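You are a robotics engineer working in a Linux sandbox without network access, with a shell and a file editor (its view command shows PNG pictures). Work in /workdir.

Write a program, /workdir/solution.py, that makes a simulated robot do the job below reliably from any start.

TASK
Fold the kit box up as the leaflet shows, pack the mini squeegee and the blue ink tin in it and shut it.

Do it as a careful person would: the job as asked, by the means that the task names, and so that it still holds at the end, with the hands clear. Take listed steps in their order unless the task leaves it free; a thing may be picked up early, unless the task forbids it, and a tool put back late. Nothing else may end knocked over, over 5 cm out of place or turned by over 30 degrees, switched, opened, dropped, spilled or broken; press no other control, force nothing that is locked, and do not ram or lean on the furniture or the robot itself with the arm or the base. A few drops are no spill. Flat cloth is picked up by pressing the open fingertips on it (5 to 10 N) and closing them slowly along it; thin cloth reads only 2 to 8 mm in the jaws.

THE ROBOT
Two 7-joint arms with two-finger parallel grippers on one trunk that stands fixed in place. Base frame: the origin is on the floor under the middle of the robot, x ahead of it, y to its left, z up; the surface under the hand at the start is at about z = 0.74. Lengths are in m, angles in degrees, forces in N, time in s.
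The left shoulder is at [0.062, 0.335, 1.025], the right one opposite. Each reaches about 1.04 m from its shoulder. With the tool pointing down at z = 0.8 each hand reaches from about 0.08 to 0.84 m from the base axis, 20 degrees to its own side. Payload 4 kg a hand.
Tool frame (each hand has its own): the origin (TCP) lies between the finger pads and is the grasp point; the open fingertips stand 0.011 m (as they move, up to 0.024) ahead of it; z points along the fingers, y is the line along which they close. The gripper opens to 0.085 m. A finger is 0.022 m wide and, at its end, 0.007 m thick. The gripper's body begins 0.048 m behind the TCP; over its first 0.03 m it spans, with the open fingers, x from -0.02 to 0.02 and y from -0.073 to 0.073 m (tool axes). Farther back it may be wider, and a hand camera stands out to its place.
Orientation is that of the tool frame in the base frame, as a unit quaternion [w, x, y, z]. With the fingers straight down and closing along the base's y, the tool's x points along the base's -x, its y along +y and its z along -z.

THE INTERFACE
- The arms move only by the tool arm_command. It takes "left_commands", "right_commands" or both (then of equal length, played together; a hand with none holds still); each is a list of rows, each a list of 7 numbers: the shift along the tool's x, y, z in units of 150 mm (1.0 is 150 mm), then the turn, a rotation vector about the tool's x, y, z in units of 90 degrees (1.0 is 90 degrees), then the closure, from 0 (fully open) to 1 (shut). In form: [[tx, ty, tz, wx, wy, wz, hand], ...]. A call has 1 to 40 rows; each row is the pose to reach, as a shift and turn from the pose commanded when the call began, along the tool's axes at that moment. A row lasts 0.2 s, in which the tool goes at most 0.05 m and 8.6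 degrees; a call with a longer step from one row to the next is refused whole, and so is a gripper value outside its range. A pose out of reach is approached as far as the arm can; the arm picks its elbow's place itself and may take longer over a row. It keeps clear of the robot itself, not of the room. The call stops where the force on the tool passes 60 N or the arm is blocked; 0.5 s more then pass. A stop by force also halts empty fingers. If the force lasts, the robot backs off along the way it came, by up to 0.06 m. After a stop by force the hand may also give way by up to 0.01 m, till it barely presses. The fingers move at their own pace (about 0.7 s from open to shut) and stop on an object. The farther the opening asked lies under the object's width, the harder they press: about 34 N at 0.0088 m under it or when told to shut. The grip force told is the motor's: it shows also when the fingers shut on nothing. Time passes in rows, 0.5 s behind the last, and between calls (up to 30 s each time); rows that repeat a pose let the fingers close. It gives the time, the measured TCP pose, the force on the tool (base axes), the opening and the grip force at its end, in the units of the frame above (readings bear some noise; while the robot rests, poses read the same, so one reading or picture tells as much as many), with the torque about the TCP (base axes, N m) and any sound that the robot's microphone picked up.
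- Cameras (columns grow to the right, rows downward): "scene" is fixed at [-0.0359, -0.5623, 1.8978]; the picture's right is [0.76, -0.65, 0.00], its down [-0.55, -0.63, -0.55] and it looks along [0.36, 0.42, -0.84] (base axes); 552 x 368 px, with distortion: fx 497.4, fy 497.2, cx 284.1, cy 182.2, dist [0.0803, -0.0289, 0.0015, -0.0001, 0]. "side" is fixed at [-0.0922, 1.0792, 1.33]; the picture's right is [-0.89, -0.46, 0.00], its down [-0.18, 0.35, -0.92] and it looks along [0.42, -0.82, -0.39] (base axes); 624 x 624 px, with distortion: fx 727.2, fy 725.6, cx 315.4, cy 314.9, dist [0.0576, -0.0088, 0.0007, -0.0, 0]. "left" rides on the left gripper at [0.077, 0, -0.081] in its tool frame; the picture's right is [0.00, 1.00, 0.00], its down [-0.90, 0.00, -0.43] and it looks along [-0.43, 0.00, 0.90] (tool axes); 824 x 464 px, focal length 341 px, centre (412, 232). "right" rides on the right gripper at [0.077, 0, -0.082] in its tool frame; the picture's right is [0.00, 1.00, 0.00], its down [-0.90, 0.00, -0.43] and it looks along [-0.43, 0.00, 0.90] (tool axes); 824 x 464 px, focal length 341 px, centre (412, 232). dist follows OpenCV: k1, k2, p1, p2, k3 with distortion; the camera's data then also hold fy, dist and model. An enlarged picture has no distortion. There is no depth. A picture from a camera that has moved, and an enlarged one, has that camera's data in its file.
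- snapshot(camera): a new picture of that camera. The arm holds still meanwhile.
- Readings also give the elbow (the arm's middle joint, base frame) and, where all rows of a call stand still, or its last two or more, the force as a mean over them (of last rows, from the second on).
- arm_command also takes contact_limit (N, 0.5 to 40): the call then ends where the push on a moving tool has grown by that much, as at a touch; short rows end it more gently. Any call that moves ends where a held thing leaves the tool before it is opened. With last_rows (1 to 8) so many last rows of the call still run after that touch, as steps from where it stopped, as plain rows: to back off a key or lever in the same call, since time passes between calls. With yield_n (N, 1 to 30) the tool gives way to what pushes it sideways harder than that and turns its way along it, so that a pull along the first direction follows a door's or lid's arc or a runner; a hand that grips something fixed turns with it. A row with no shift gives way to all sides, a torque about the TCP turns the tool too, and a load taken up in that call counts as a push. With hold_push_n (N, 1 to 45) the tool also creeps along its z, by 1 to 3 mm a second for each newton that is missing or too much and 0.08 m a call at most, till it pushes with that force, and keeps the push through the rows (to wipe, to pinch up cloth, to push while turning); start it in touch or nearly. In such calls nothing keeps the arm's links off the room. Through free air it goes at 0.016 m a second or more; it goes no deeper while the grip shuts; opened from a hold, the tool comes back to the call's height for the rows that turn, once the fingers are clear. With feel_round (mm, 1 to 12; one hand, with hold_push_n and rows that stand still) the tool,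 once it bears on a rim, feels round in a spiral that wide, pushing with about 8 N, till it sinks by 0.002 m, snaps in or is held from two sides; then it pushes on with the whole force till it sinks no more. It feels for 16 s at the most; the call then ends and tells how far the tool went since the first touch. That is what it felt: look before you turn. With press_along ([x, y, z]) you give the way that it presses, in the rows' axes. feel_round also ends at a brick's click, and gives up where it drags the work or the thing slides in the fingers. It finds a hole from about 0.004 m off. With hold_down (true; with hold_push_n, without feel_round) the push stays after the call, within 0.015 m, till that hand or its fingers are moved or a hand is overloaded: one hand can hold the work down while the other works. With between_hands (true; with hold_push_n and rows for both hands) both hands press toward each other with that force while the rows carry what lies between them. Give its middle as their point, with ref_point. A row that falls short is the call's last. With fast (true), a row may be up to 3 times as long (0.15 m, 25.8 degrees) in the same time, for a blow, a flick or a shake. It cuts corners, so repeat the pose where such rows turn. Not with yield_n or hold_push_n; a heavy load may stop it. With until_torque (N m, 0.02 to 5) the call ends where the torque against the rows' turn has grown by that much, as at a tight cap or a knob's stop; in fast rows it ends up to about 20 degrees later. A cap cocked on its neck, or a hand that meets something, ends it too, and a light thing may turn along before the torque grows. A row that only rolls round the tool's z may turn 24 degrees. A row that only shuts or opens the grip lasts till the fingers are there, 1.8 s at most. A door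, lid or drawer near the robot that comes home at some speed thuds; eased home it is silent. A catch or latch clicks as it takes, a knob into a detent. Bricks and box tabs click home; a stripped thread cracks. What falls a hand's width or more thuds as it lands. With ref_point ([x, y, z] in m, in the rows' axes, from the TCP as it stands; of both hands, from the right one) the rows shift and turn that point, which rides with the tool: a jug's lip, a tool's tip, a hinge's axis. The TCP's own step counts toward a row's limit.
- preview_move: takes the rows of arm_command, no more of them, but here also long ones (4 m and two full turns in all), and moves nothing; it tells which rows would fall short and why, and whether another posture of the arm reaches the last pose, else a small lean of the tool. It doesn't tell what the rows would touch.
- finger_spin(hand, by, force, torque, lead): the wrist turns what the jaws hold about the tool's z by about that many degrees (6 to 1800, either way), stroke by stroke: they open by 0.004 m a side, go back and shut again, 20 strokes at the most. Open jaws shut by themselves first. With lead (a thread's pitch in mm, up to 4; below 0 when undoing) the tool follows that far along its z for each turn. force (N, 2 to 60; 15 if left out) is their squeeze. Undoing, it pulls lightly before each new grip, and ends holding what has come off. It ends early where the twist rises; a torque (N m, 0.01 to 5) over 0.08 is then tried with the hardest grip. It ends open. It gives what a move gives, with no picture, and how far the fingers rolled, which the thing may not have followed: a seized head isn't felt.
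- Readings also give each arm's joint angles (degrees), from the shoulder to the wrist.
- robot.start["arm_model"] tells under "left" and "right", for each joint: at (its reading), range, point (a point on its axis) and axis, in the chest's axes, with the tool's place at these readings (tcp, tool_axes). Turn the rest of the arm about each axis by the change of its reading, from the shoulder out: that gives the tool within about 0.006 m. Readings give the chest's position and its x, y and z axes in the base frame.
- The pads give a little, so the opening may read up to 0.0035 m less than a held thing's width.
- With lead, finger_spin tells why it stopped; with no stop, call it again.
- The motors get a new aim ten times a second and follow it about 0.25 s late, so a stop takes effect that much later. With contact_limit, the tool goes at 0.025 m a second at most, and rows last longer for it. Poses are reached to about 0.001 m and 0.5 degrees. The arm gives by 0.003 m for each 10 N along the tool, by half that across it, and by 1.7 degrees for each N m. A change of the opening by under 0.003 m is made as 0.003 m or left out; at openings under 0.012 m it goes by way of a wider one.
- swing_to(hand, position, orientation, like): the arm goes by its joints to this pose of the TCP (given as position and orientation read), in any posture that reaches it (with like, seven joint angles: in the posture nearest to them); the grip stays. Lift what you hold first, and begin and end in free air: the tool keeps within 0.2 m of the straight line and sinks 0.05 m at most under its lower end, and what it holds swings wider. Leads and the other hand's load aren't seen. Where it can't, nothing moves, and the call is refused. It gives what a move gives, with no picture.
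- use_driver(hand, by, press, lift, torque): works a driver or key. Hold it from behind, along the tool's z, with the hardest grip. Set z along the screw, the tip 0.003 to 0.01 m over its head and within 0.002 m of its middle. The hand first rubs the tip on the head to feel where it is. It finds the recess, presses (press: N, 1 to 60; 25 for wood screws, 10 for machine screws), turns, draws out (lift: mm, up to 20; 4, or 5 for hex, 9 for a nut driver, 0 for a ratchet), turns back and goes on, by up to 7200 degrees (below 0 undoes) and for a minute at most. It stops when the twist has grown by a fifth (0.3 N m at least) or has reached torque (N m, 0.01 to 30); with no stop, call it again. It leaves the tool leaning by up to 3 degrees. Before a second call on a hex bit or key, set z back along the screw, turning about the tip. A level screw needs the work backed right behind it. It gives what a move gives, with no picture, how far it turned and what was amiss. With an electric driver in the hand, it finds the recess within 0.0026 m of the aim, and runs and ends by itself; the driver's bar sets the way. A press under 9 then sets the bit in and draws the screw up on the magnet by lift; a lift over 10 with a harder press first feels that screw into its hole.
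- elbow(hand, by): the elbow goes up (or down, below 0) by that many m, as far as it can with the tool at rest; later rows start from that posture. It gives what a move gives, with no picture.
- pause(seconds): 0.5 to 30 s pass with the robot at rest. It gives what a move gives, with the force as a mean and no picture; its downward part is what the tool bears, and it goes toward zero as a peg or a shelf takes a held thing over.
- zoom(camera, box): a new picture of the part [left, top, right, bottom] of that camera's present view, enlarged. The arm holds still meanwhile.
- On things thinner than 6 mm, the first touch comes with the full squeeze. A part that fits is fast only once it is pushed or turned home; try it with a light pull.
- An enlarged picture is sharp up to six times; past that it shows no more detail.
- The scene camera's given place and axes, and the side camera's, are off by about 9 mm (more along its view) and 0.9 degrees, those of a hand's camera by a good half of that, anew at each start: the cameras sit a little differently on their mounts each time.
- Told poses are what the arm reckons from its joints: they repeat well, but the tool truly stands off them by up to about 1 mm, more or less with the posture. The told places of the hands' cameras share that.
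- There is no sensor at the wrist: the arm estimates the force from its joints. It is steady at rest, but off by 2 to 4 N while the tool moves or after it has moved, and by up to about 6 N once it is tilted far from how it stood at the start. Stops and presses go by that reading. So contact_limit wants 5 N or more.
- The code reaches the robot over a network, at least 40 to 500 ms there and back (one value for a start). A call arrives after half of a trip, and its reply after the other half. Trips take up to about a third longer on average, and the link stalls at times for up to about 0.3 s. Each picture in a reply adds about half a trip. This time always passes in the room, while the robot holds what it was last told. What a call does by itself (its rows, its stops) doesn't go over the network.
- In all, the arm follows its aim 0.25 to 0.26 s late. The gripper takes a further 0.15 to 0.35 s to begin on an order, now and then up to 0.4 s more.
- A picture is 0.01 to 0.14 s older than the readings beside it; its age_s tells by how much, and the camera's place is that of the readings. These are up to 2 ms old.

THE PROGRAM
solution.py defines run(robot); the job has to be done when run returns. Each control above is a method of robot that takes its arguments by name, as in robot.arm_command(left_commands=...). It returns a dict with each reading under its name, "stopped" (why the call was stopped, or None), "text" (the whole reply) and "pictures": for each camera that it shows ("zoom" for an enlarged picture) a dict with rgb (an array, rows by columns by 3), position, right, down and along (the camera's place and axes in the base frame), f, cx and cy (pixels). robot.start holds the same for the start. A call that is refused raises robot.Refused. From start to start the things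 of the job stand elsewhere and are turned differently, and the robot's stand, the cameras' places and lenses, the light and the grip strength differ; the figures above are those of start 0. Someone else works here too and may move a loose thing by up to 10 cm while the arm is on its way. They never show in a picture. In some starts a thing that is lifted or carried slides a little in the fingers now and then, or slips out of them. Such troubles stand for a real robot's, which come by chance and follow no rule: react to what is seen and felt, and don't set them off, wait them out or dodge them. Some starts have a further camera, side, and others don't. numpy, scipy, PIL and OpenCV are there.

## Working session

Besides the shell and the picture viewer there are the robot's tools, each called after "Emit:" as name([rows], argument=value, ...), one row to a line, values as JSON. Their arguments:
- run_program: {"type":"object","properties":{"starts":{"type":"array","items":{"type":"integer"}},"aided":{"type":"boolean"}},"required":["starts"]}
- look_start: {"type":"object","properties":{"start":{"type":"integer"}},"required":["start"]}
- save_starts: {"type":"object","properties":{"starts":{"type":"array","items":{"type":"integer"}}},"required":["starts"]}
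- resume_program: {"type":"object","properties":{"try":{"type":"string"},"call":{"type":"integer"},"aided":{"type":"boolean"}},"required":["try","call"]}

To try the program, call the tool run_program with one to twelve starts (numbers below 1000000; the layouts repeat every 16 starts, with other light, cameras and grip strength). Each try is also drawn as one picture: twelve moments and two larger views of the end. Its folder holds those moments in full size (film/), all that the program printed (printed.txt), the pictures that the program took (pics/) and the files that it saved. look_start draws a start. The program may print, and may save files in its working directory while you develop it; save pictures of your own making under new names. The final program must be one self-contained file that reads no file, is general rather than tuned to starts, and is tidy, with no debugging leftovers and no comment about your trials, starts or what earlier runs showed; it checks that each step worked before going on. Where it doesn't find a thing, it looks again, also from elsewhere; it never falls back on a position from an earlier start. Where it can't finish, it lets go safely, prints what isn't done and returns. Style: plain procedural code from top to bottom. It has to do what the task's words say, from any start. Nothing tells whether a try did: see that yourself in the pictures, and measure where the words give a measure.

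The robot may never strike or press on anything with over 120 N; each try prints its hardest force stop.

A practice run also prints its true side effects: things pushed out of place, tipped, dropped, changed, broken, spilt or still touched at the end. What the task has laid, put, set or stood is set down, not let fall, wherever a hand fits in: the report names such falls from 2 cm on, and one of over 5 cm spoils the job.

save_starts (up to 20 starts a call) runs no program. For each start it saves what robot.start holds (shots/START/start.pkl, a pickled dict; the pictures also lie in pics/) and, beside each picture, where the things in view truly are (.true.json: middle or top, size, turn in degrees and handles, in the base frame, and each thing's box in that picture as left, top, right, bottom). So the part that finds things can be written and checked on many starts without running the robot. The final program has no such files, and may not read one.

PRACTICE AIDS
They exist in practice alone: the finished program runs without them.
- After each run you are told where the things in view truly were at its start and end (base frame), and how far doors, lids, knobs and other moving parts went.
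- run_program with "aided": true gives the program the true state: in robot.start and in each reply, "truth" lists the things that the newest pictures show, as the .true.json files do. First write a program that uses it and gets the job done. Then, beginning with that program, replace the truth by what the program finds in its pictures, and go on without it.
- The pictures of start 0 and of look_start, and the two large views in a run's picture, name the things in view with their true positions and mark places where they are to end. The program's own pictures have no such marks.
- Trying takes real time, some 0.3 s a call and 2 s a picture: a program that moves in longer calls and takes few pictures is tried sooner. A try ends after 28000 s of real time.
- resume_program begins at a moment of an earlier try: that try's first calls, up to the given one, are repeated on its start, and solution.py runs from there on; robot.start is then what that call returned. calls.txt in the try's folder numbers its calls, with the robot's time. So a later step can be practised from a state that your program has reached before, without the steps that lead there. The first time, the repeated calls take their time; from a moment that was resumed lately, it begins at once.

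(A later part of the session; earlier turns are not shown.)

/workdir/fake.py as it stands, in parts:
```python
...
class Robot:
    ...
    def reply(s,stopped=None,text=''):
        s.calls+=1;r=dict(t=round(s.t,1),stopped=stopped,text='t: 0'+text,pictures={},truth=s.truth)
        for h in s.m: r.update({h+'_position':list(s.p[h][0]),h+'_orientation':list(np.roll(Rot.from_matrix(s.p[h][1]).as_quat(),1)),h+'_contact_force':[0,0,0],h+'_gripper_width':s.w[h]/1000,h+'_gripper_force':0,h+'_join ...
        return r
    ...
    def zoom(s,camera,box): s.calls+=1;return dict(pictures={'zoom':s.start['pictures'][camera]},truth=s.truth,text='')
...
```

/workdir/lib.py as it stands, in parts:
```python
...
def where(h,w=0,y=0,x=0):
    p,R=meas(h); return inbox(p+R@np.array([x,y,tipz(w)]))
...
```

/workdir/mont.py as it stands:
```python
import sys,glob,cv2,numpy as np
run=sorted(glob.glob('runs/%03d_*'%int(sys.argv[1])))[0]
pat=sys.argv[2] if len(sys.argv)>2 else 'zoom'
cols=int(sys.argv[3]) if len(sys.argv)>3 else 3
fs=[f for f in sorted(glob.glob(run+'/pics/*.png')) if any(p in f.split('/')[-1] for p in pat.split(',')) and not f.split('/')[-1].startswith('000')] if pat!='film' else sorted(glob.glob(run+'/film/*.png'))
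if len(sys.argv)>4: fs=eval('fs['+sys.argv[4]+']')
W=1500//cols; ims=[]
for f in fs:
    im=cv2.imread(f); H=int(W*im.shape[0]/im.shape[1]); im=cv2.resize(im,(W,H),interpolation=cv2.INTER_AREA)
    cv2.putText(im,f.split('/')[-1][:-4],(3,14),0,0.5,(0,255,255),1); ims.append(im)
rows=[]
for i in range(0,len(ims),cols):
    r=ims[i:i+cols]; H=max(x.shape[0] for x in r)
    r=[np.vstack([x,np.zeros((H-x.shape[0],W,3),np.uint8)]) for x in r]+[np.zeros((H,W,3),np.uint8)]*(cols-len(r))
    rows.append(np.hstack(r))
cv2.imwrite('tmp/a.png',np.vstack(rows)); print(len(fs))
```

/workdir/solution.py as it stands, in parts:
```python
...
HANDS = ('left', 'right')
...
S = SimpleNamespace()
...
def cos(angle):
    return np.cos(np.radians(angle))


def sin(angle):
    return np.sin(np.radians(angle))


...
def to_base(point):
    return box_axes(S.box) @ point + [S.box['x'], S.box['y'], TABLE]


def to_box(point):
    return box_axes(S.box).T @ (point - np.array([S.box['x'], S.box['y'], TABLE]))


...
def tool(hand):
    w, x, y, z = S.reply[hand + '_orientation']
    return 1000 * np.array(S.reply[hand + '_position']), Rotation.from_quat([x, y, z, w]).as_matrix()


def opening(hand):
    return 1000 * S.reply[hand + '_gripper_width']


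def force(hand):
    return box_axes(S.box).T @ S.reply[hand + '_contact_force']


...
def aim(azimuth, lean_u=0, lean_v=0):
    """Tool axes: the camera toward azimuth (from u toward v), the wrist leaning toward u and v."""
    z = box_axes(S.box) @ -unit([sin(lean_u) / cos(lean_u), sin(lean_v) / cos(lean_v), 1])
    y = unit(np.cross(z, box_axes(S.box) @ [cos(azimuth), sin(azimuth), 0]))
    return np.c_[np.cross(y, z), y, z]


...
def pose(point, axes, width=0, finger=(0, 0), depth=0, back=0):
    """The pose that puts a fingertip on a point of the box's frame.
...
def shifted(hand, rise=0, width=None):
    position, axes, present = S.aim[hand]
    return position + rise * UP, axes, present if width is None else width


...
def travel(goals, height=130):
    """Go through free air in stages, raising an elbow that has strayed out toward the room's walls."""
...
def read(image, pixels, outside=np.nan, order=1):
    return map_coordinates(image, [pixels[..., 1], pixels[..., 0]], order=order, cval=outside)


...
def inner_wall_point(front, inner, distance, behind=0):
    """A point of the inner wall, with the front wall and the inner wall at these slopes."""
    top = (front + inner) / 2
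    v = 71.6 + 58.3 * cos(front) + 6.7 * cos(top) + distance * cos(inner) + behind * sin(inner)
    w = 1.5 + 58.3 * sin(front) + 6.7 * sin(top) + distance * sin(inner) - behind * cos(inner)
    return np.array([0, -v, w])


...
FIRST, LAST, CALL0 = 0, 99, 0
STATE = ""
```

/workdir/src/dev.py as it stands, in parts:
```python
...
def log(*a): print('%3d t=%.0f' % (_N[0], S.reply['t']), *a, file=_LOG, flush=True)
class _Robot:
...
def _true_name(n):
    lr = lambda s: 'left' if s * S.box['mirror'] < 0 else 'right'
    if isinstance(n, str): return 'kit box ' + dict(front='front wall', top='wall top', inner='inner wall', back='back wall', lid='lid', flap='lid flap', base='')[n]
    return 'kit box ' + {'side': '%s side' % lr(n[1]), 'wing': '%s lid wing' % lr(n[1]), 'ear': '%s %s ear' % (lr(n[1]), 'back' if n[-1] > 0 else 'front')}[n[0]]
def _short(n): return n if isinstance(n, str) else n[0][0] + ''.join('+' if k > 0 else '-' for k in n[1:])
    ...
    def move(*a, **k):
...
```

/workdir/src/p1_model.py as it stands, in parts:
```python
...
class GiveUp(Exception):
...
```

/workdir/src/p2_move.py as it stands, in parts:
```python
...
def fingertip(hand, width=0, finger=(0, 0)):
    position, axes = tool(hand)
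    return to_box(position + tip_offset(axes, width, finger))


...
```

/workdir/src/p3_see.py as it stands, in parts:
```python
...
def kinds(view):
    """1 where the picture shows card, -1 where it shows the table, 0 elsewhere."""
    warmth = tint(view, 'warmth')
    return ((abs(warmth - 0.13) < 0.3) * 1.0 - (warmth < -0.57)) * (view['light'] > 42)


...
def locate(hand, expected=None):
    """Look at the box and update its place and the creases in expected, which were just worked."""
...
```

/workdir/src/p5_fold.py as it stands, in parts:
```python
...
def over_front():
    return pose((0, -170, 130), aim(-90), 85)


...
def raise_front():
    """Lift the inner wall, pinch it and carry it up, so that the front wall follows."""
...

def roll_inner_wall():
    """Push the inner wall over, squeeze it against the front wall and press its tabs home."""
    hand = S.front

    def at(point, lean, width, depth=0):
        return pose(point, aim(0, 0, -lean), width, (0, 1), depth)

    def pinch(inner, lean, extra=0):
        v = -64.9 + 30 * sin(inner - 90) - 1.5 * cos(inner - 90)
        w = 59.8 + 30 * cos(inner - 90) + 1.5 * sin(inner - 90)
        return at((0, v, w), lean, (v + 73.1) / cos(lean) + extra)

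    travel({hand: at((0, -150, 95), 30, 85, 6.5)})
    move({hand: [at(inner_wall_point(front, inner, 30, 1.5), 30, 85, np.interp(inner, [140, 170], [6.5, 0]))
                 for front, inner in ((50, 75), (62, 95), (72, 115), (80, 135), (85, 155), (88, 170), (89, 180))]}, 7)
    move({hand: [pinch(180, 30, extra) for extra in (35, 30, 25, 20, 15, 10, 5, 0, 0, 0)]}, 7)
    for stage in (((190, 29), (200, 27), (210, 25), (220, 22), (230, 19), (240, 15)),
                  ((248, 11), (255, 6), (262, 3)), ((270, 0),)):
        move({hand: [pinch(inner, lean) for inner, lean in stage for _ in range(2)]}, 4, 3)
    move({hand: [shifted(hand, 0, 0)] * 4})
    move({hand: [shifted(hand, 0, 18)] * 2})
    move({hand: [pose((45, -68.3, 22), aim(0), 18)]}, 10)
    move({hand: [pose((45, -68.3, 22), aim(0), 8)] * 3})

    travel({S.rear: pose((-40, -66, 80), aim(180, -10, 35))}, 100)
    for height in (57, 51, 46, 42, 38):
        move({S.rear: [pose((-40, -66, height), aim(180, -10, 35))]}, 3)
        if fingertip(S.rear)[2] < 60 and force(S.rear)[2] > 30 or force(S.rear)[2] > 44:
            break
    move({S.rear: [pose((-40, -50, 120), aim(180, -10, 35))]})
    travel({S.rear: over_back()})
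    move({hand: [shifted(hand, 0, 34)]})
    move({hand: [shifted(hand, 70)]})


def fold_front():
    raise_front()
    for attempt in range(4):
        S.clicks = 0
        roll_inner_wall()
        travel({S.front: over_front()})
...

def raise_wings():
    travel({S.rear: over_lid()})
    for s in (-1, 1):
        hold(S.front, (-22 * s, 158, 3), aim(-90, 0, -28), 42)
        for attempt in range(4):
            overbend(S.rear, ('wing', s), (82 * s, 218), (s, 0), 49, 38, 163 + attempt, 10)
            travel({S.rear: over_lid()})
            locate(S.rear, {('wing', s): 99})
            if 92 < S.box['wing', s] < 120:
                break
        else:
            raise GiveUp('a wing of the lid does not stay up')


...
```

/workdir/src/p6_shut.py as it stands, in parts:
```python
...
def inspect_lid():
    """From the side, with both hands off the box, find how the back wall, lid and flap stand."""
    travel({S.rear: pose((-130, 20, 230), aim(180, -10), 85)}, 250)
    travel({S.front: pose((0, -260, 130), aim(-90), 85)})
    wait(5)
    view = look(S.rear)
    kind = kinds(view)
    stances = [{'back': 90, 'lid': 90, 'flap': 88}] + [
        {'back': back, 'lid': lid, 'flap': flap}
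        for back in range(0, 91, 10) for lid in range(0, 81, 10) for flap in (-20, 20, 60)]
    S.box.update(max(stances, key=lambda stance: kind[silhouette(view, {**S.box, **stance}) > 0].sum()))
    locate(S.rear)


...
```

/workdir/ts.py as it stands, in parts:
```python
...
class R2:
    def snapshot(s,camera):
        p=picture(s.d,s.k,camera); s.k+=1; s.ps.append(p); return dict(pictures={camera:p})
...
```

```bash
cd /workdir && cat > exp2.py <<'E'
"""exp2.py RUN START CALL FILE [final box keys]: experiment go() from the state at that call"""
import sys,glob,pickle,zlib,base64,os
run,start,call,f=sys.argv[1:5]; call=int(call); d='runs/%03d_start%s'%(int(run),start)
sts=[pickle.load(open(g,'rb')) for g in sorted(glob.glob(d+'/state*.pkl'))]; st=[s for c,s in sts if c<=call][-1]
L=[x for x in pickle.load(open(d+'/looks.pkl','rb')) if x[0]>call]
if L: st['box'],st['mounts'],st['card']=pickle.loads(L[0][2])
st.pop('aim')
import json
cams={}
for c in ('scene','side'):
    if os.path.exists(f'{d}/pics/000_{c}.json'): j=json.load(open(f'{d}/pics/000_{c}.json')); cams[c]={k:j[k] for k in ('position','right','down','along','f','cx','cy')}
code=''.join(open(g).read() for g in sorted(glob.glob('src/p[0-9]_*.py')))+open('src/dev.py').read()
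code+=f'FIRST, LAST, CALL0, STATE = 0, 99, {call}, "{base64.b64encode(zlib.compress(pickle.dumps(st),9)).decode()}"\n_CAMS={cams}\n'+'''
_FOCUS=(0,-65,35,110); _WATCH=('front','top','inner'); _CAM='side'
def peek(tag, cam=None, hand=None):
    c = cam or _CAM
    if c in HANDS: p = S.robot.snapshot(camera=c)['pictures'][c]
    else:
        k = _CAMS[c]; d = np.c_[k['right'], k['down'], k['along']].T @ (to_base(np.array(_FOCUS[:3], float)) / 1000 - k['position'])
        x, y, h = k['cx'] + k['f'] * d[0] / d[2], k['cy'] + k['f'] * d[1] / d[2], k['f'] * _FOCUS[3] / 1000 / d[2]
        p = S.robot.zoom(camera=c, box=[int(max(0, x - h)), int(max(0, y - .8 * h)), int(x + h), int(y + .8 * h)])['pictures']['zoom']
    h = hand or S.front; b = _T.get('kit box') or _T.get('kit box inside')
    log('%-10s' % tag, *['%s=%.0f' % (_short(n), _T[_true_name(n)]['now']) for n in _WATCH if 'now' in _T.get(_true_name(n), {})], 'w=%.1f/%.0fN' % (opening(h), S.reply[h + '_gripper_force']), force(h), 'clicks', S.clicks,
        '' if b is None else 'box %s %s' % (to_box(1000 * np.array(b['centre'])), b.get('yaw')))
'''+open(f).read()+'''
def _go():
    vars(S).update(pickle.loads(zlib.decompress(base64.b64decode(STATE)))); S.room = S.room.astype(float); S.clearance = S.clearance.astype(float)
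    for h in HANDS: S.aim[h] = (*tool(h), 0 if opening(h) < 3 else min(85, opening(h)))
    go()
STEPS = (('experiment', _go),)
def clear_hands(): pass
'''
open('solution.py','w').write(code); compile(code,'s','exec'); print(d[5:],call)
E
cat > tmp/e1.py <<'E'
def go():
    hand = S.front
    def at(point, lean, width, depth=0):
        return pose(point, aim(0, 0, -lean), width, (0, 1), depth)
    def pinch(inner, lean, extra=0, reach=30):
        v = -64.9 + reach * sin(inner - 90) - 1.5 * cos(inner - 90)
        w = 59.8 + reach * cos(inner - 90) + 1.5 * sin(inner - 90)
        width = (v + 73.1) / cos(lean) if lean > 0 else (v + 73.1) * cos(lean) - (60 - w) * sin(lean)
        return at((0, v, w), lean, width + extra)
    travel({hand: at((0, -150, 95), 30, 85, 6.5)})
    move({hand: [at(inner_wall_point(front, inner, 30, 1.5), 30, 85, np.interp(inner, [140, 170], [6.5, 0]))
                 for front, inner in ((50, 75), (62, 95), (72, 115), (80, 135), (85, 155), (88, 170), (89, 180))]}, 7)
    peek('over')
    move({hand: [pinch(180, 30, extra) for extra in (35, 30, 25, 20, 15, 10, 5, 0, 0, 0)]}, 7)
    peek('pinch')
    for stage in (((190, 29, 30), (200, 25, 30), (210, 20, 31), (220, 13, 32)), ((230, 4, 34), (238, -5, 36), (245, -12, 37)),
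                  ((252, -10, 36), (259, -6, 35)), ((265, -3, 33), (270, 0, 32))):
        move({hand: [pinch(inner, lean, 0, reach) for inner, lean, reach in stage for _ in range(2)]}, 4, 3)
        peek('roll%d' % stage[-1][0])
    for k in range(2):
        move({hand: [pinch(270, 0, -9, 32)] * 4}); peek('squeeze')
        if S.clicks: break
        move({hand: [pinch(270, -12, -9, 37)] * 2}, 4, 3); peek('in')
        if S.clicks: break
        move({hand: [pinch(270, 3, -9, 32)] * 2}, 4, 3); peek('out')
    move({hand: [shifted(hand, 0, 34)]}); peek('open')
    move({hand: [shifted(hand, 70)]}); peek('free')
E
python3 exp2.py 40 10 157 tmp/e1.py
```

```text
040_start10 157
```

Emit:
resume_program(try="040_start10", call=157, aided=true)

```text
start 10: the program ran to its end; ended at 403 s after 30 calls; force stops 0; side effects: kit is still touched; picture: runs/041_start10/film.png
truly, at the start (base frame, m): kit box middle [0.485, 0.151, 0.741], turned 5.0 degrees; mini squeegee middle [0.617, -0.245, 0.748], turned 107.0 degrees; kit box inside top [0.485, 0.152, 0.743], turned 5.0 degrees; blue ink tin middle [0.493, -0.103, 0.748], turned -163.0 degrees; kit box back wall middle [0.477, 0.251, 0.741], turned to -0.0 degrees (shut 90.0, open 0.0); kit box right side middle [0.601, 0.161, 0.741], turned to -0.0 degrees (shut 90.0, open 0.0); kit box right back ear middle [0.592, 0.258, 0.741], turned to 0.0 degrees (shut 90.0, open 0.0); kit box front wall middle [0.494, 0.05, 0.741], turned to -0.0 degrees (shut 90.0, open 0.0); kit box left side middle [0.37, 0.141, 0.741], turned to -0.0 degrees (shut 90.0, open 0.0); kit box left back ear middle [0.362, 0.238, 0.741], turned to 0.0 degrees (shut 90.0, open 0.0); kit box lid middle [0.468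, 0.346, 0.741], turned to 0.0 degrees (shut 90.0, open 0.0); kit box inner wall middle [0.5, -0.014, 0.741], turned to -0.0 degrees (shut 90.0, open 0.0); kit box right front ear middle [0.609, 0.063, 0.741], turned to -0.0 degrees (shut 90.0, open 0.0); kit box right lid wing middle [0.571, 0.358, 0.741], turned to 0.0 degrees (shut 90.0, open 0.0); kit box wall top middle [0.497, 0.018, 0.741], turned to -0.0 degrees (shut 90.0, open 0.0); kit box left front ear middle [0.379, 0.043, 0.741], turned to -0.0 degrees (shut 90.0, open 0.0)
truly, at the end (base frame, m): kit box middle [0.507, 0.007, 0.741], turned 0.0 degrees; mini squeegee middle [0.635, -0.259, 0.748], turned -173.0 degrees; kit box inside top [0.507, 0.008, 0.743], turned 0.0 degrees; blue ink tin middle [0.494, -0.255, 0.748], turned 177.0 degrees; kit box back wall middle [0.507, 0.108, 0.742], turned to 0.5 degrees (shut 90.0, open 0.0); kit box right back ear middle [0.564, 0.077, 0.77], turned to 86.2 degrees (shut 90.0, open 0.0); kit box wall top middle [0.508, -0.062, 0.801], turned to 69.4 degrees (shut 90.0, open 0.0); kit box left back ear middle [0.45, 0.077, 0.77], turned to 86.4 degrees (shut 90.0, open 0.0); kit box inner wall middle [0.508, -0.058, 0.773], turned to 109.3 degrees (shut 90.0, open 0.0); kit box front wall middle [0.508, -0.065, 0.771], turned to 89.9 degrees (shut 90.0, open 0.0); kit box right side middle [0.594, 0.007, 0.771], turned to 90.1 degrees (shut 90.0, open 0.0); kit box left side middle [0.421, 0.006, 0.771], turned to 89.9 degrees (shut 90.0, open 0.0); kit box left front ear middle [0.45, -0.062, 0.771], turned to 89.6 degrees (shut 90.0, open 0.0); kit box right front ear middle [0.565, -0.061, 0.77], turned to 89.6 degrees (shut 90.0, open 0.0); kit box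 lid middle [0.507, 0.203, 0.742], turned to -0.5 degrees (shut 90.0, open 0.0); kit box right lid wing middle [0.61, 0.207, 0.742], turned to 0.2 degrees (shut 90.0, open 0.0)
truly, parts that move: kit box back wall turns from 90 (shut) to 0 (open) degrees: -0 at the start, -0 to 3 on the way, 0.5 at the end; kit box right side turns from 90 (shut) to 0 (open) degrees: -0 at the start, -0 to 155.1 on the way, 90.1 at the end; kit box right back ear turns from 90 (shut) to 0 (open) degrees: 0 at the start, -59.1 to 145.7 on the way, 86.2 at the end; kit box front wall turns from 90 (shut) to 0 (open) degrees: -0 at the start, -0.2 to 90.5 on the way, 89.9 at the end; kit box left side turns from 90 (shut) to 0 (open) degrees: -0 at the start, -0 to 154.8 on the way, 89.9 at the end; kit box left back ear turns from 90 (shut) to 0 (open) degrees: 0 at the start, -58.3 to 146.2 on the way, 86.4 at the end; kit box lid turns from 90 (shut) to 0 (open) degrees: 0 at the start, -0.5 to 0 on the way, -0.5 at the end; kit box inner wall turns from 90 (shut) to 0 (open) degrees: -0 at the start, -2.6 to 112 on the way, 109.3 at the end
The box is folded, packed and shut.
```

```bash
cd /workdir && cut -c1-170 runs/041_start10/log.txt; python3 mont.py 41 zoom 5
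```

```text
161 t=373 over       front=90 top=38 inner=46 w=85.6/0N [-0.6 -3.2  6.1] clicks 0 box [ 0.4 -0.   1. ] 0.0
163 t=376 pinch      front=90 top=50 inner=44 w=45.2/0N [ 0.4 -1.7  3.1] clicks 0 box [ 0.4 -0.   1. ] 0.0
165 t=379 roll220    front=90 top=74 inner=53 w=34.8/3N [ 0.5 -3.3  6. ] clicks 0 box [ 0.4 -0.   1. ] 0.0
167 t=382 roll245    front=90 top=95 inner=55 w=32.4/3N [1.3 0.2 4.9] clicks 0 box [ 0.4 -0.   1. ] 0.0
169 t=384 roll259    front=90 top=97 inner=62 w=23.2/7N [0.4 1.5 4.7] clicks 0 box [ 0.4 -0.   1. ] 0.0
171 t=386 roll270    front=89 top=89 inner=75 w=18.0/16N [0.  2.5 4.5] clicks 0 box [ 0.4 -0.   1. ] 0.0
173 t=388 squeeze    front=89 top=89 inner=75 w=18.0/16N [-0.1 -3.   4.9] clicks 0 box [ 0.4 -0.   1. ] 0.0
175 t=390 in         front=90 top=83 inner=82 w=22.0/22N [-2.3 -4.4 10.2] clicks 0 box [ 0.4 -0.   1. ] 0.0
177 t=392 out        front=90 top=72 inner=101 w=12.8/22N [-0.  -5.5  4.7] clicks 0 box [ 0.4 -0.   1. ] 0.0
179 t=394 squeeze    front=90 top=70 inner=103 w=12.8/22N [ 1.1 -5.   5. ] clicks 0 box [ 0.4 -0.   1. ] 0.0
181 t=397 in         front=90 top=71 inner=109 w=14.4/14N [-3.6 -8.7 11.1] clicks 0 box [ 0.4 -0.   1. ] 0.0
183 t=399 out        front=90 top=68 inner=112 w=10.0/21N [ 1.6 -5.3  4. ] clicks 0 box [ 0.4 -0.   1. ] 0.0
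185 t=402 open       front=90 top=69 inner=109 w=34.4/0N [ 1.   0.7 -0.9] clicks 0 box [ 0.4 -0.   1. ] 0.0
187 t=403 free       front=90 top=69 inner=109 w=34.4/0N [-0.  -0.5 -1.4] clicks 0 box [ 0.4 -0.   1. ] 0.0
187 t=403 END clicks 0
14
```

View /workdir/tmp/a.png

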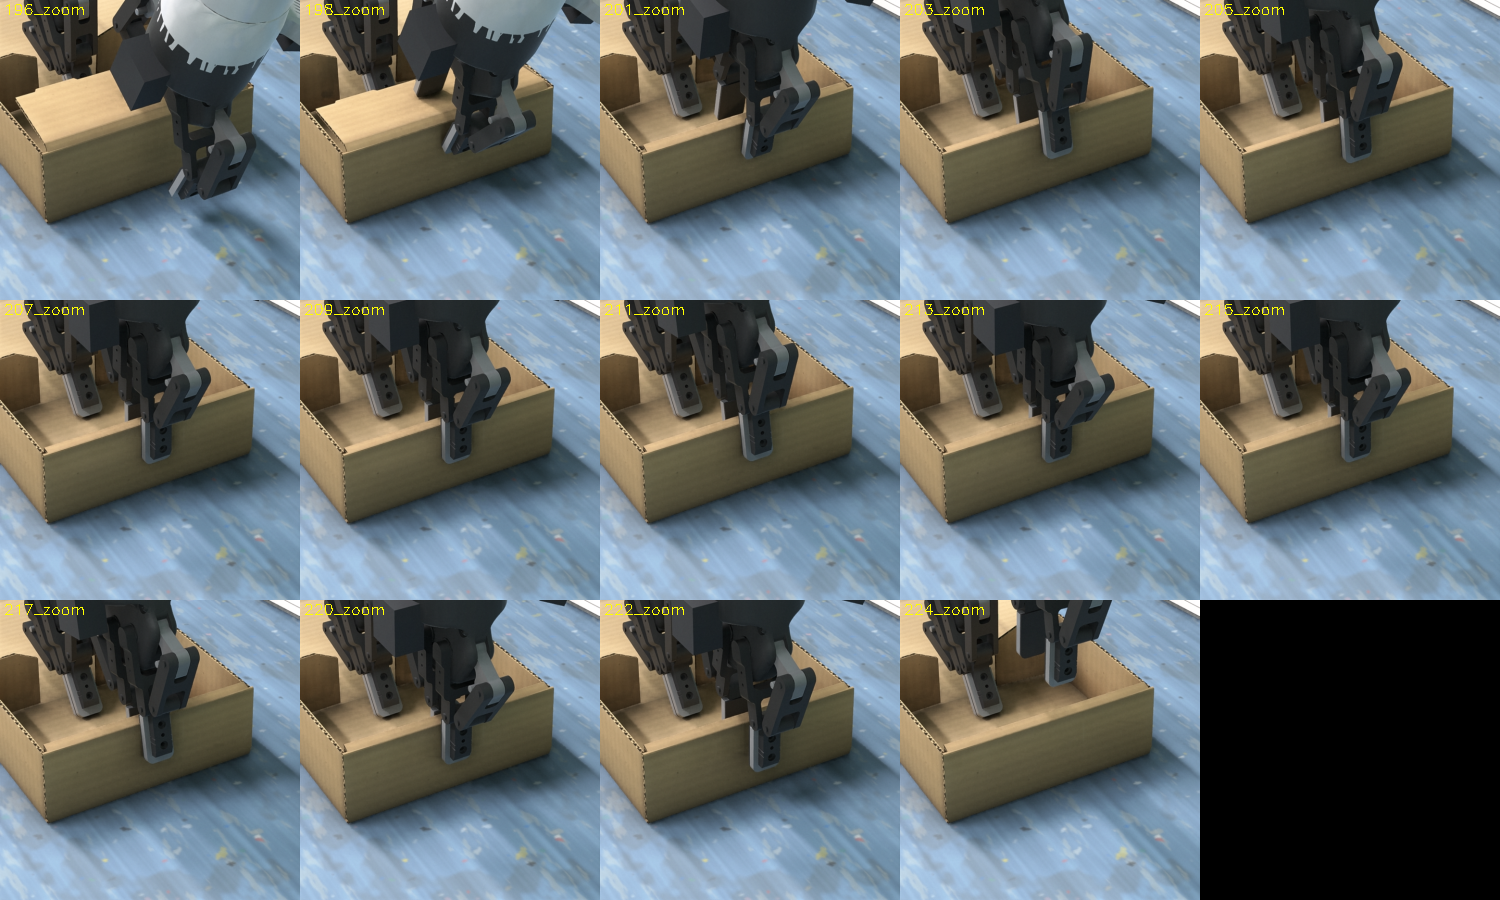

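```bash
cd /workdir && python3 - <<'E'
s=open('tmp/e1.py').read()
a=s.index("    peek('over')")
s=s[:a]+'''    move({hand: [pinch(180, 30, extra) for extra in (35, 30, 25, 20, 15, 10, 5, 0, 0, 0)]}, 7)
    for stage in (((190, 29, 30), (200, 25, 30), (210, 20, 31), (220, 13, 32), (230, 4, 34), (238, -5, 36), (245, -12, 37)),):
        move({hand: [pinch(inner, lean, 0, reach) for inner, lean, reach in stage for _ in range(2)]}, 4, 3)
        peek('roll%d' % stage[-1][0])
    move({hand: [(*pinch(255, -12, 0, 37)[:2], 0)] * 3}); peek('shut')
    for k in range(4):
        move({hand: [(*pinch(270, 3, 0, 32)[:2], 0)] * 2}, 4, 3); peek('out')
        if opening(hand) < 11: break
        move({hand: [(*pinch(270, -12, 0, 37)[:2], 0)] * 2}, 4, 3); peek('in')
    move({hand: [(*pinch(270, 0, 0, 32)[:2], 0)] * 2}, 4, 3)
    for k in range(7):
        move({hand: [shifted(hand, -3)]}); peek('down %.1f' % fingertip(hand, 10)[2])
        if S.clicks or force(hand)[2] > 45: break
    move({hand: [shifted(hand, 0, 34)]})
    move({hand: [shifted(hand, 70)]}); peek('free')
'''
open('tmp/e1.py','w').write(s)
E
python3 exp2.py 40 10 157 tmp/e1.py
```

```text
040_start10 157
```

Emit:
resume_program(try="040_start10", call=157, aided=true)

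```text
start 10: the program ran to its end; ended at 399 s after 25 calls; force stops 0; side effects: kit is still touched; picture: runs/042_start10/film.png
truly, at the start (base frame, m): kit box middle [0.485, 0.151, 0.741], turned 5.0 degrees; mini squeegee middle [0.617, -0.245, 0.748], turned 107.0 degrees; kit box inside top [0.485, 0.152, 0.743], turned 5.0 degrees; blue ink tin middle [0.493, -0.103, 0.748], turned -163.0 degrees; kit box back wall middle [0.477, 0.251, 0.741], turned to -0.0 degrees (shut 90.0, open 0.0); kit box right side middle [0.601, 0.161, 0.741], turned to -0.0 degrees (shut 90.0, open 0.0); kit box right back ear middle [0.592, 0.258, 0.741], turned to 0.0 degrees (shut 90.0, open 0.0); kit box front wall middle [0.494, 0.05, 0.741], turned to -0.0 degrees (shut 90.0, open 0.0); kit box left side middle [0.37, 0.141, 0.741], turned to -0.0 degrees (shut 90.0, open 0.0); kit box left back ear middle [0.362, 0.238, 0.741], turned to 0.0 degrees (shut 90.0, open 0.0); kit box lid middle [0.468, 0.346, 0.741], turned to 0.0 degrees (shut 90.0, open 0.0); kit box inner wall middle [0.5, -0.014, 0.741], turned to -0.0 degrees (shut 90.0, open 0.0); kit box right front ear middle [0.609, 0.063, 0.741], turned to -0.0 degrees (shut 90.0, open 0.0); kit box right lid wing middle [0.571, 0.358, 0.741], turned to 0.0 degrees (shut 90.0, open 0.0); kit box wall top middle [0.497, 0.018, 0.741], turned to -0.0 degrees (shut 90.0, open 0.0); kit box left front ear middle [0.379, 0.043, 0.741], turned to -0.0 degrees (shut 90.0, open 0.0)
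truly, at the end (base frame, m): kit box middle [0.507, 0.007, 0.741], turned 0.0 degrees; mini squeegee middle [0.635, -0.259, 0.748], turned -173.0 degrees; kit box inside top [0.507, 0.008, 0.743], turned 0.0 degrees; blue ink tin middle [0.494, -0.255, 0.748], turned 177.0 degrees; kit box wall top middle [0.508, -0.062, 0.8], turned to 80.1 degrees (shut 90.0, open 0.0); kit box back wall middle [0.507, 0.107, 0.742], turned to 0.5 degrees (shut 90.0, open 0.0); kit box right back ear middle [0.564, 0.077, 0.77], turned to 86.2 degrees (shut 90.0, open 0.0); kit box left back ear middle [0.45, 0.076, 0.77], turned to 86.4 degrees (shut 90.0, open 0.0); kit box inner wall middle [0.508, -0.058, 0.772], turned to 99.1 degrees (shut 90.0, open 0.0); kit box front wall middle [0.508, -0.065, 0.771], turned to 89.6 degrees (shut 90.0, open 0.0); kit box right side middle [0.594, 0.007, 0.771], turned to 90.1 degrees (shut 90.0, open 0.0); kit box left front ear middle [0.45, -0.062, 0.771], turned to 89.6 degrees (shut 90.0, open 0.0); kit box left side middle [0.421, 0.006, 0.771], turned to 89.9 degrees (shut 90.0, open 0.0); kit box right front ear middle [0.565, -0.061, 0.77], turned to 89.6 degrees (shut 90.0, open 0.0); kit box lid middle [0.506, 0.203, 0.742], turned to -0.5 degrees (shut 90.0, open 0.0); kit box right lid wing middle [0.61, 0.207, 0.742], turned to 0.2 degrees (shut 90.0, open 0.0)
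truly, parts that move: kit box back wall turns from 90 (shut) to 0 (open) degrees: -0 at the start, -0 to 0.5 on the way, 0.5 at the end; kit box right side turns from 90 (shut) to 0 (open) degrees: -0 at the start, -0 to 90.2 on the way, 90.1 at the end; kit box right back ear turns from 90 (shut) to 0 (open) degrees: 0 at the start, 0 to 86.2 on the way, 86.2 at the end; kit box front wall turns from 90 (shut) to 0 (open) degrees: -0 at the start, -0 to 90.5 on the way, 89.6 at the end; kit box left side turns from 90 (shut) to 0 (open) degrees: -0 at the start, -0 to 90 on the way, 89.9 at the end; kit box left back ear turns from 90 (shut) to 0 (open) degrees: 0 at the start, 0 to 86.5 on the way, 86.4 at the end; kit box lid turns from 90 (shut) to 0 (open) degrees: 0 at the start, -0.5 to 0 on the way, -0.5 at the end; kit box inner wall turns from 90 (shut) to 0 (open) degrees: -0 at the start, -0 to 110.6 on the way, 99.1 at the end
The box is folded, packed and shut.
```

```bash
cd /workdir && cut -c1-170 runs/042_start10/log.txt
```

```text
164 t=382 roll245    front=90 top=97 inner=54 w=31.2/2N [1.1 0.4 4.3] clicks 0 box [ 0.4 -0.   1. ] 0.0
166 t=384 shut       front=90 top=91 inner=70 w=25.2/18N [-0.5  1.2  6.2] clicks 0 box [ 0.4 -0.   1. ] 0.0
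168 t=387 out        front=89 top=72 inner=102 w=12.8/20N [-0.2 -0.4  4. ] clicks 0 box [ 0.4 -0.   1. ] 0.0
170 t=389 in         front=90 top=70 inner=104 w=17.2/22N [-0.4 -0.5  8.5] clicks 0 box [ 0.4 -0.   1. ] 0.0
172 t=391 out        front=90 top=69 inner=111 w=10.4/16N [0.8 1.  3.3] clicks 0 box [ 0.4 -0.   1. ] 0.0
175 t=393 down 28.9  front=90 top=72 inner=108 w=9.2/15N [-0.2 -1.5  8. ] clicks 0 box [ 0.4 -0.   1. ] 0.0
177 t=394 down 28.8  front=90 top=72 inner=108 w=9.6/15N [-1.7 -2.5 13.4] clicks 0 box [ 0.4 -0.   1. ] 0.0
178 t=394 >> _go:1321 ['heard: click, click']
179 t=395 down 27.9  front=90 top=80 inner=100 w=9.6/16N [-3.2 -3.6 17.7] clicks 2 box [ 0.4 -0.   1. ] 0.0
182 t=398 free       front=90 top=80 inner=99 w=33.6/0N [ 0.6 -0.4 -1. ] clicks 2 box [ 0.4 -0.   1. ] 0.0
182 t=398 END clicks 2
```

```bash
cd /workdir && python3 - <<'E'
s=open('src/p5_fold.py').read()
a=s.index('def roll_inner_wall'); b=s.index('def raise_wings')
s=s[:a]+'''def roll_inner_wall():
    """Push the inner wall over and down, and press its tabs home. True if they clicked.

    The tabs drag on the floor of the box; rocking the shut jaws walks them up to their slots.
    """
    hand = S.front

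    def at(point, lean, width, depth=0):
        return pose(point, aim(0, 0, -lean), width, (0, 1), depth)

    def pinch(inner, lean, extra=0):
        reach = np.interp(lean, [-12, 0, 25], [37, 32, 30])
        v = -64.9 + reach * sin(inner - 90) - 1.5 * cos(inner - 90)
        w = 59.8 + reach * cos(inner - 90) + 1.5 * sin(inner - 90)
        width = (v + 73.1) / cos(lean) if lean > 0 else (v + 73.1) * cos(lean) - (60 - w) * sin(lean)
        return at((0, v, w), lean, width + extra)

    def squeeze(inner, lean):
        return (*pinch(inner, lean)[:2], 0)

    travel({hand: at((0, -150, 95), 30, 85, 6.5)})
    move({hand: [at(inner_wall_point(front, inner, 30, 1.5), 30, 85, np.interp(inner, [140, 170], [6.5, 0]))
                 for front, inner in ((50, 75), (62, 95), (72, 115), (80, 135), (85, 155), (88, 170), (89, 180))]}, 7)
    move({hand: [pinch(180, 30, extra) for extra in (35, 30, 25, 20, 15, 10, 5, 0, 0, 0)]}, 7)
    move({hand: [pinch(inner, lean) for inner, lean in ((190, 29), (200, 25), (210, 20), (220, 13), (230, 4),
                                                        (238, -5), (245, -12)) for _ in range(2)]}, 4, 3)
    move({hand: [squeeze(255, -12)] * 3})
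    S.clicks = 0
    for _ in range(3):
        move({hand: [squeeze(270, lean) for lean in (3, 3, -12, -12, 3, 3, -12, -12, 3, 3, 0)]}, 4, 3)
        for _ in range(8):
            move({hand: [shifted(hand, -3)]})
            if force(hand)[2] > 27:
                break
        move({hand: [squeeze(270, 0)]}, 6)
        if S.clicks > 1 or opening(hand) < 5:
            break
    move({hand: [shifted(hand, 0, 34)] * 2})
    move({hand: [shifted(hand, 70)]})
    return S.clicks > 0


def fold_front():
    raise_front()
    for _ in range(3):
        locked = roll_inner_wall()
        travel({S.front: over_front()})
        if locked:
            S.box.update({'front': 90, 'top': 90, 'inner': 90})
            locate(S.front)
            return
        locate(S.front, {'front': 70, 'top': 70, 'inner': 80})
    raise GiveUp('the tabs of the inner wall do not click into their slots')


'''+s[b:]
open('src/p5_fold.py','w').write(s)
E
sed -n '/STEP 7/,$p' runs/040_start1/log.txt | cut -c1-220; sed -n '/STEP 7/,$p' runs/040_start3/log.txt | cut -c1-220
```

```text
337 t=776 STEP 7 shut_lid
342 t=789 hold         120/0 (445.5 8.4 0.2) err 1.4 0.7 -0.0 e++=81/87
346 t=797 hold         120/0 (446.1 8.3 0.1) err 2.0 0.6 -0.1
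372 t=876 inspect_lid  247/13 (445.5 6.9 -0.2) err 1.2 -0.7 0.1 front=90/90 top=87/93 back=88/88 lid=16/93 flap=20/86 e-+=82/90 e+-=82/90
375 t=884 hold         280/13 (445.4 6.7 -0.1) err 1.1 -0.9 0.2 top=83/93 s-=81/90 w-=104/99
379 t=891 hold         272/12 (445.5 5.8 -0.3) err 1.2 -1.3 0.3 top=81/93 w-=109/99
401 t=959 inspect_lid  278/13 (445.6 4.9 -0.4) err 1.0 -1.4 0.0
404 t=967 hold         285/10 (445.6 4.9 -0.4) err 1.0 -1.2 0.2 top=77/94 w-=115/99
408 t=973 hold         266/11 (445.6 3.9 -0.6) err 1.3 -1.5 0.3 w-=120/99
430 t=1041 inspect_lid  273/14 (445.8 3.3 -0.9) err 1.0 -1.2 -0.0 top=74/94
433 t=1049 hold         285/17 (445.8 3.4 -0.9) err 1.1 -1.0 0.1 w-=124/99
437 t=1056 hold         266/13 (446.0 2.2 -1.2) err 1.5 -1.2 0.3 top=71/94 w-=127/99
459 t=1125 inspect_lid  285/15 (446.5 1.3 -1.5) err 1.4 -1.3 0.1
463 t=1138 END clicks 2
273 t=669 STEP 7 shut_lid
278 t=682 hold         118/0 (432.1 11.5 -2.6) err -0.2 -0.9 -0.1 flap=58/58
282 t=690 hold         118/0 (432.3 11.9 -2.6) err 0.0 -0.5 -0.1
308 t=773 inspect_lid  275/0 (433.3 9.6 -2.3) err 0.7 -2.1 -0.3 top=87/85 back=87/88 lid=92/93 flap=88/86 s-=84/90 e-+=82/90 s+=91/? e++=81/90
312 t=788 END clicks 2
```

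```bash
cd /workdir && python3 tl.py 040_start1 372 && python3 -c "
import cv2; a=cv2.imread('tmp/a.png'); cv2.imwrite('tmp/a.png',cv2.resize(a,None,fx=.75,fy=.75,interpolation=cv2.INTER_AREA))"
```

```text
040_start1 372 0.3s 247/13 (445.5 6.9 -0.2) err 1.2 -0.7 0.1
```

View /workdir/tmp/a.png

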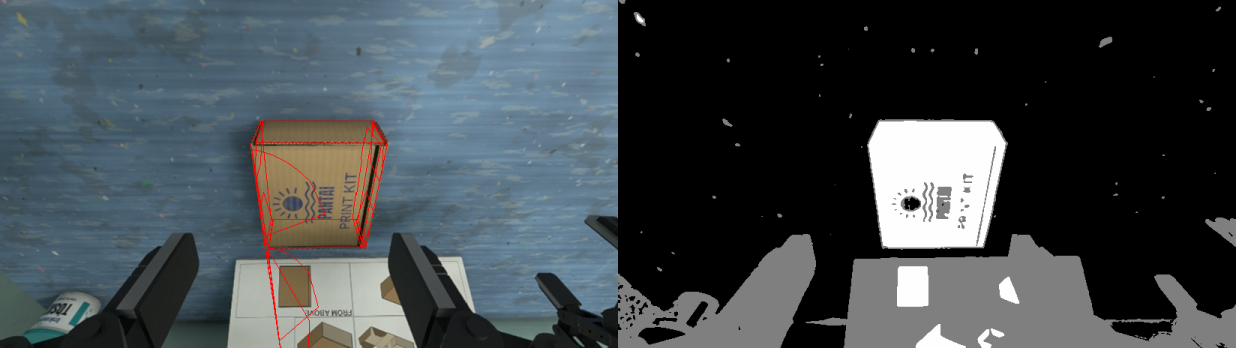

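```bash
cd /workdir && python3 - <<'E'
s=open('src/p6_shut.py').read()
s=s.replace('''    kind = kinds(view)
    stances''','''    kind = np.where(kinds(view) > 0, 1, -1.0 * (view['light'] > 42))
    stances''')
open('src/p6_shut.py','w').write(s)
E
ls runs/00[0-3]*/pics/*zoom* runs/00[0-3]*/*.png 2>/dev/null | head -20; ls *.png tmp/*.png | head -30
```

```text
runs/002_start11/film.png
runs/002_start11/pics/001_zoom.json
runs/002_start11/pics/001_zoom.png
runs/002_start11/pics/004_zoom.json
runs/002_start11/pics/004_zoom.png
runs/002_start11/pics/007_zoom.json
runs/002_start11/pics/007_zoom.png
runs/002_start11/pics/008_zoom.json
runs/002_start11/pics/008_zoom.png
runs/003_start11/film.png
runs/003_start11/pics/008_zoom.json
runs/003_start11/pics/008_zoom.png
runs/003_start11/pics/009_zoom.json
runs/003_start11/pics/009_zoom.png
runs/003_start11/pics/010_zoom.json
runs/003_start11/pics/010_zoom.png
runs/003_start11/pics/011_zoom.json
runs/003_start11/pics/011_zoom.png
tmp/a.png
tmp/all_left.png
tmp/all_right.png
tmp/all_scene.png
tmp/all_side.png
tmp/b.pngls: cannot access '*.png': No such file or directory
```

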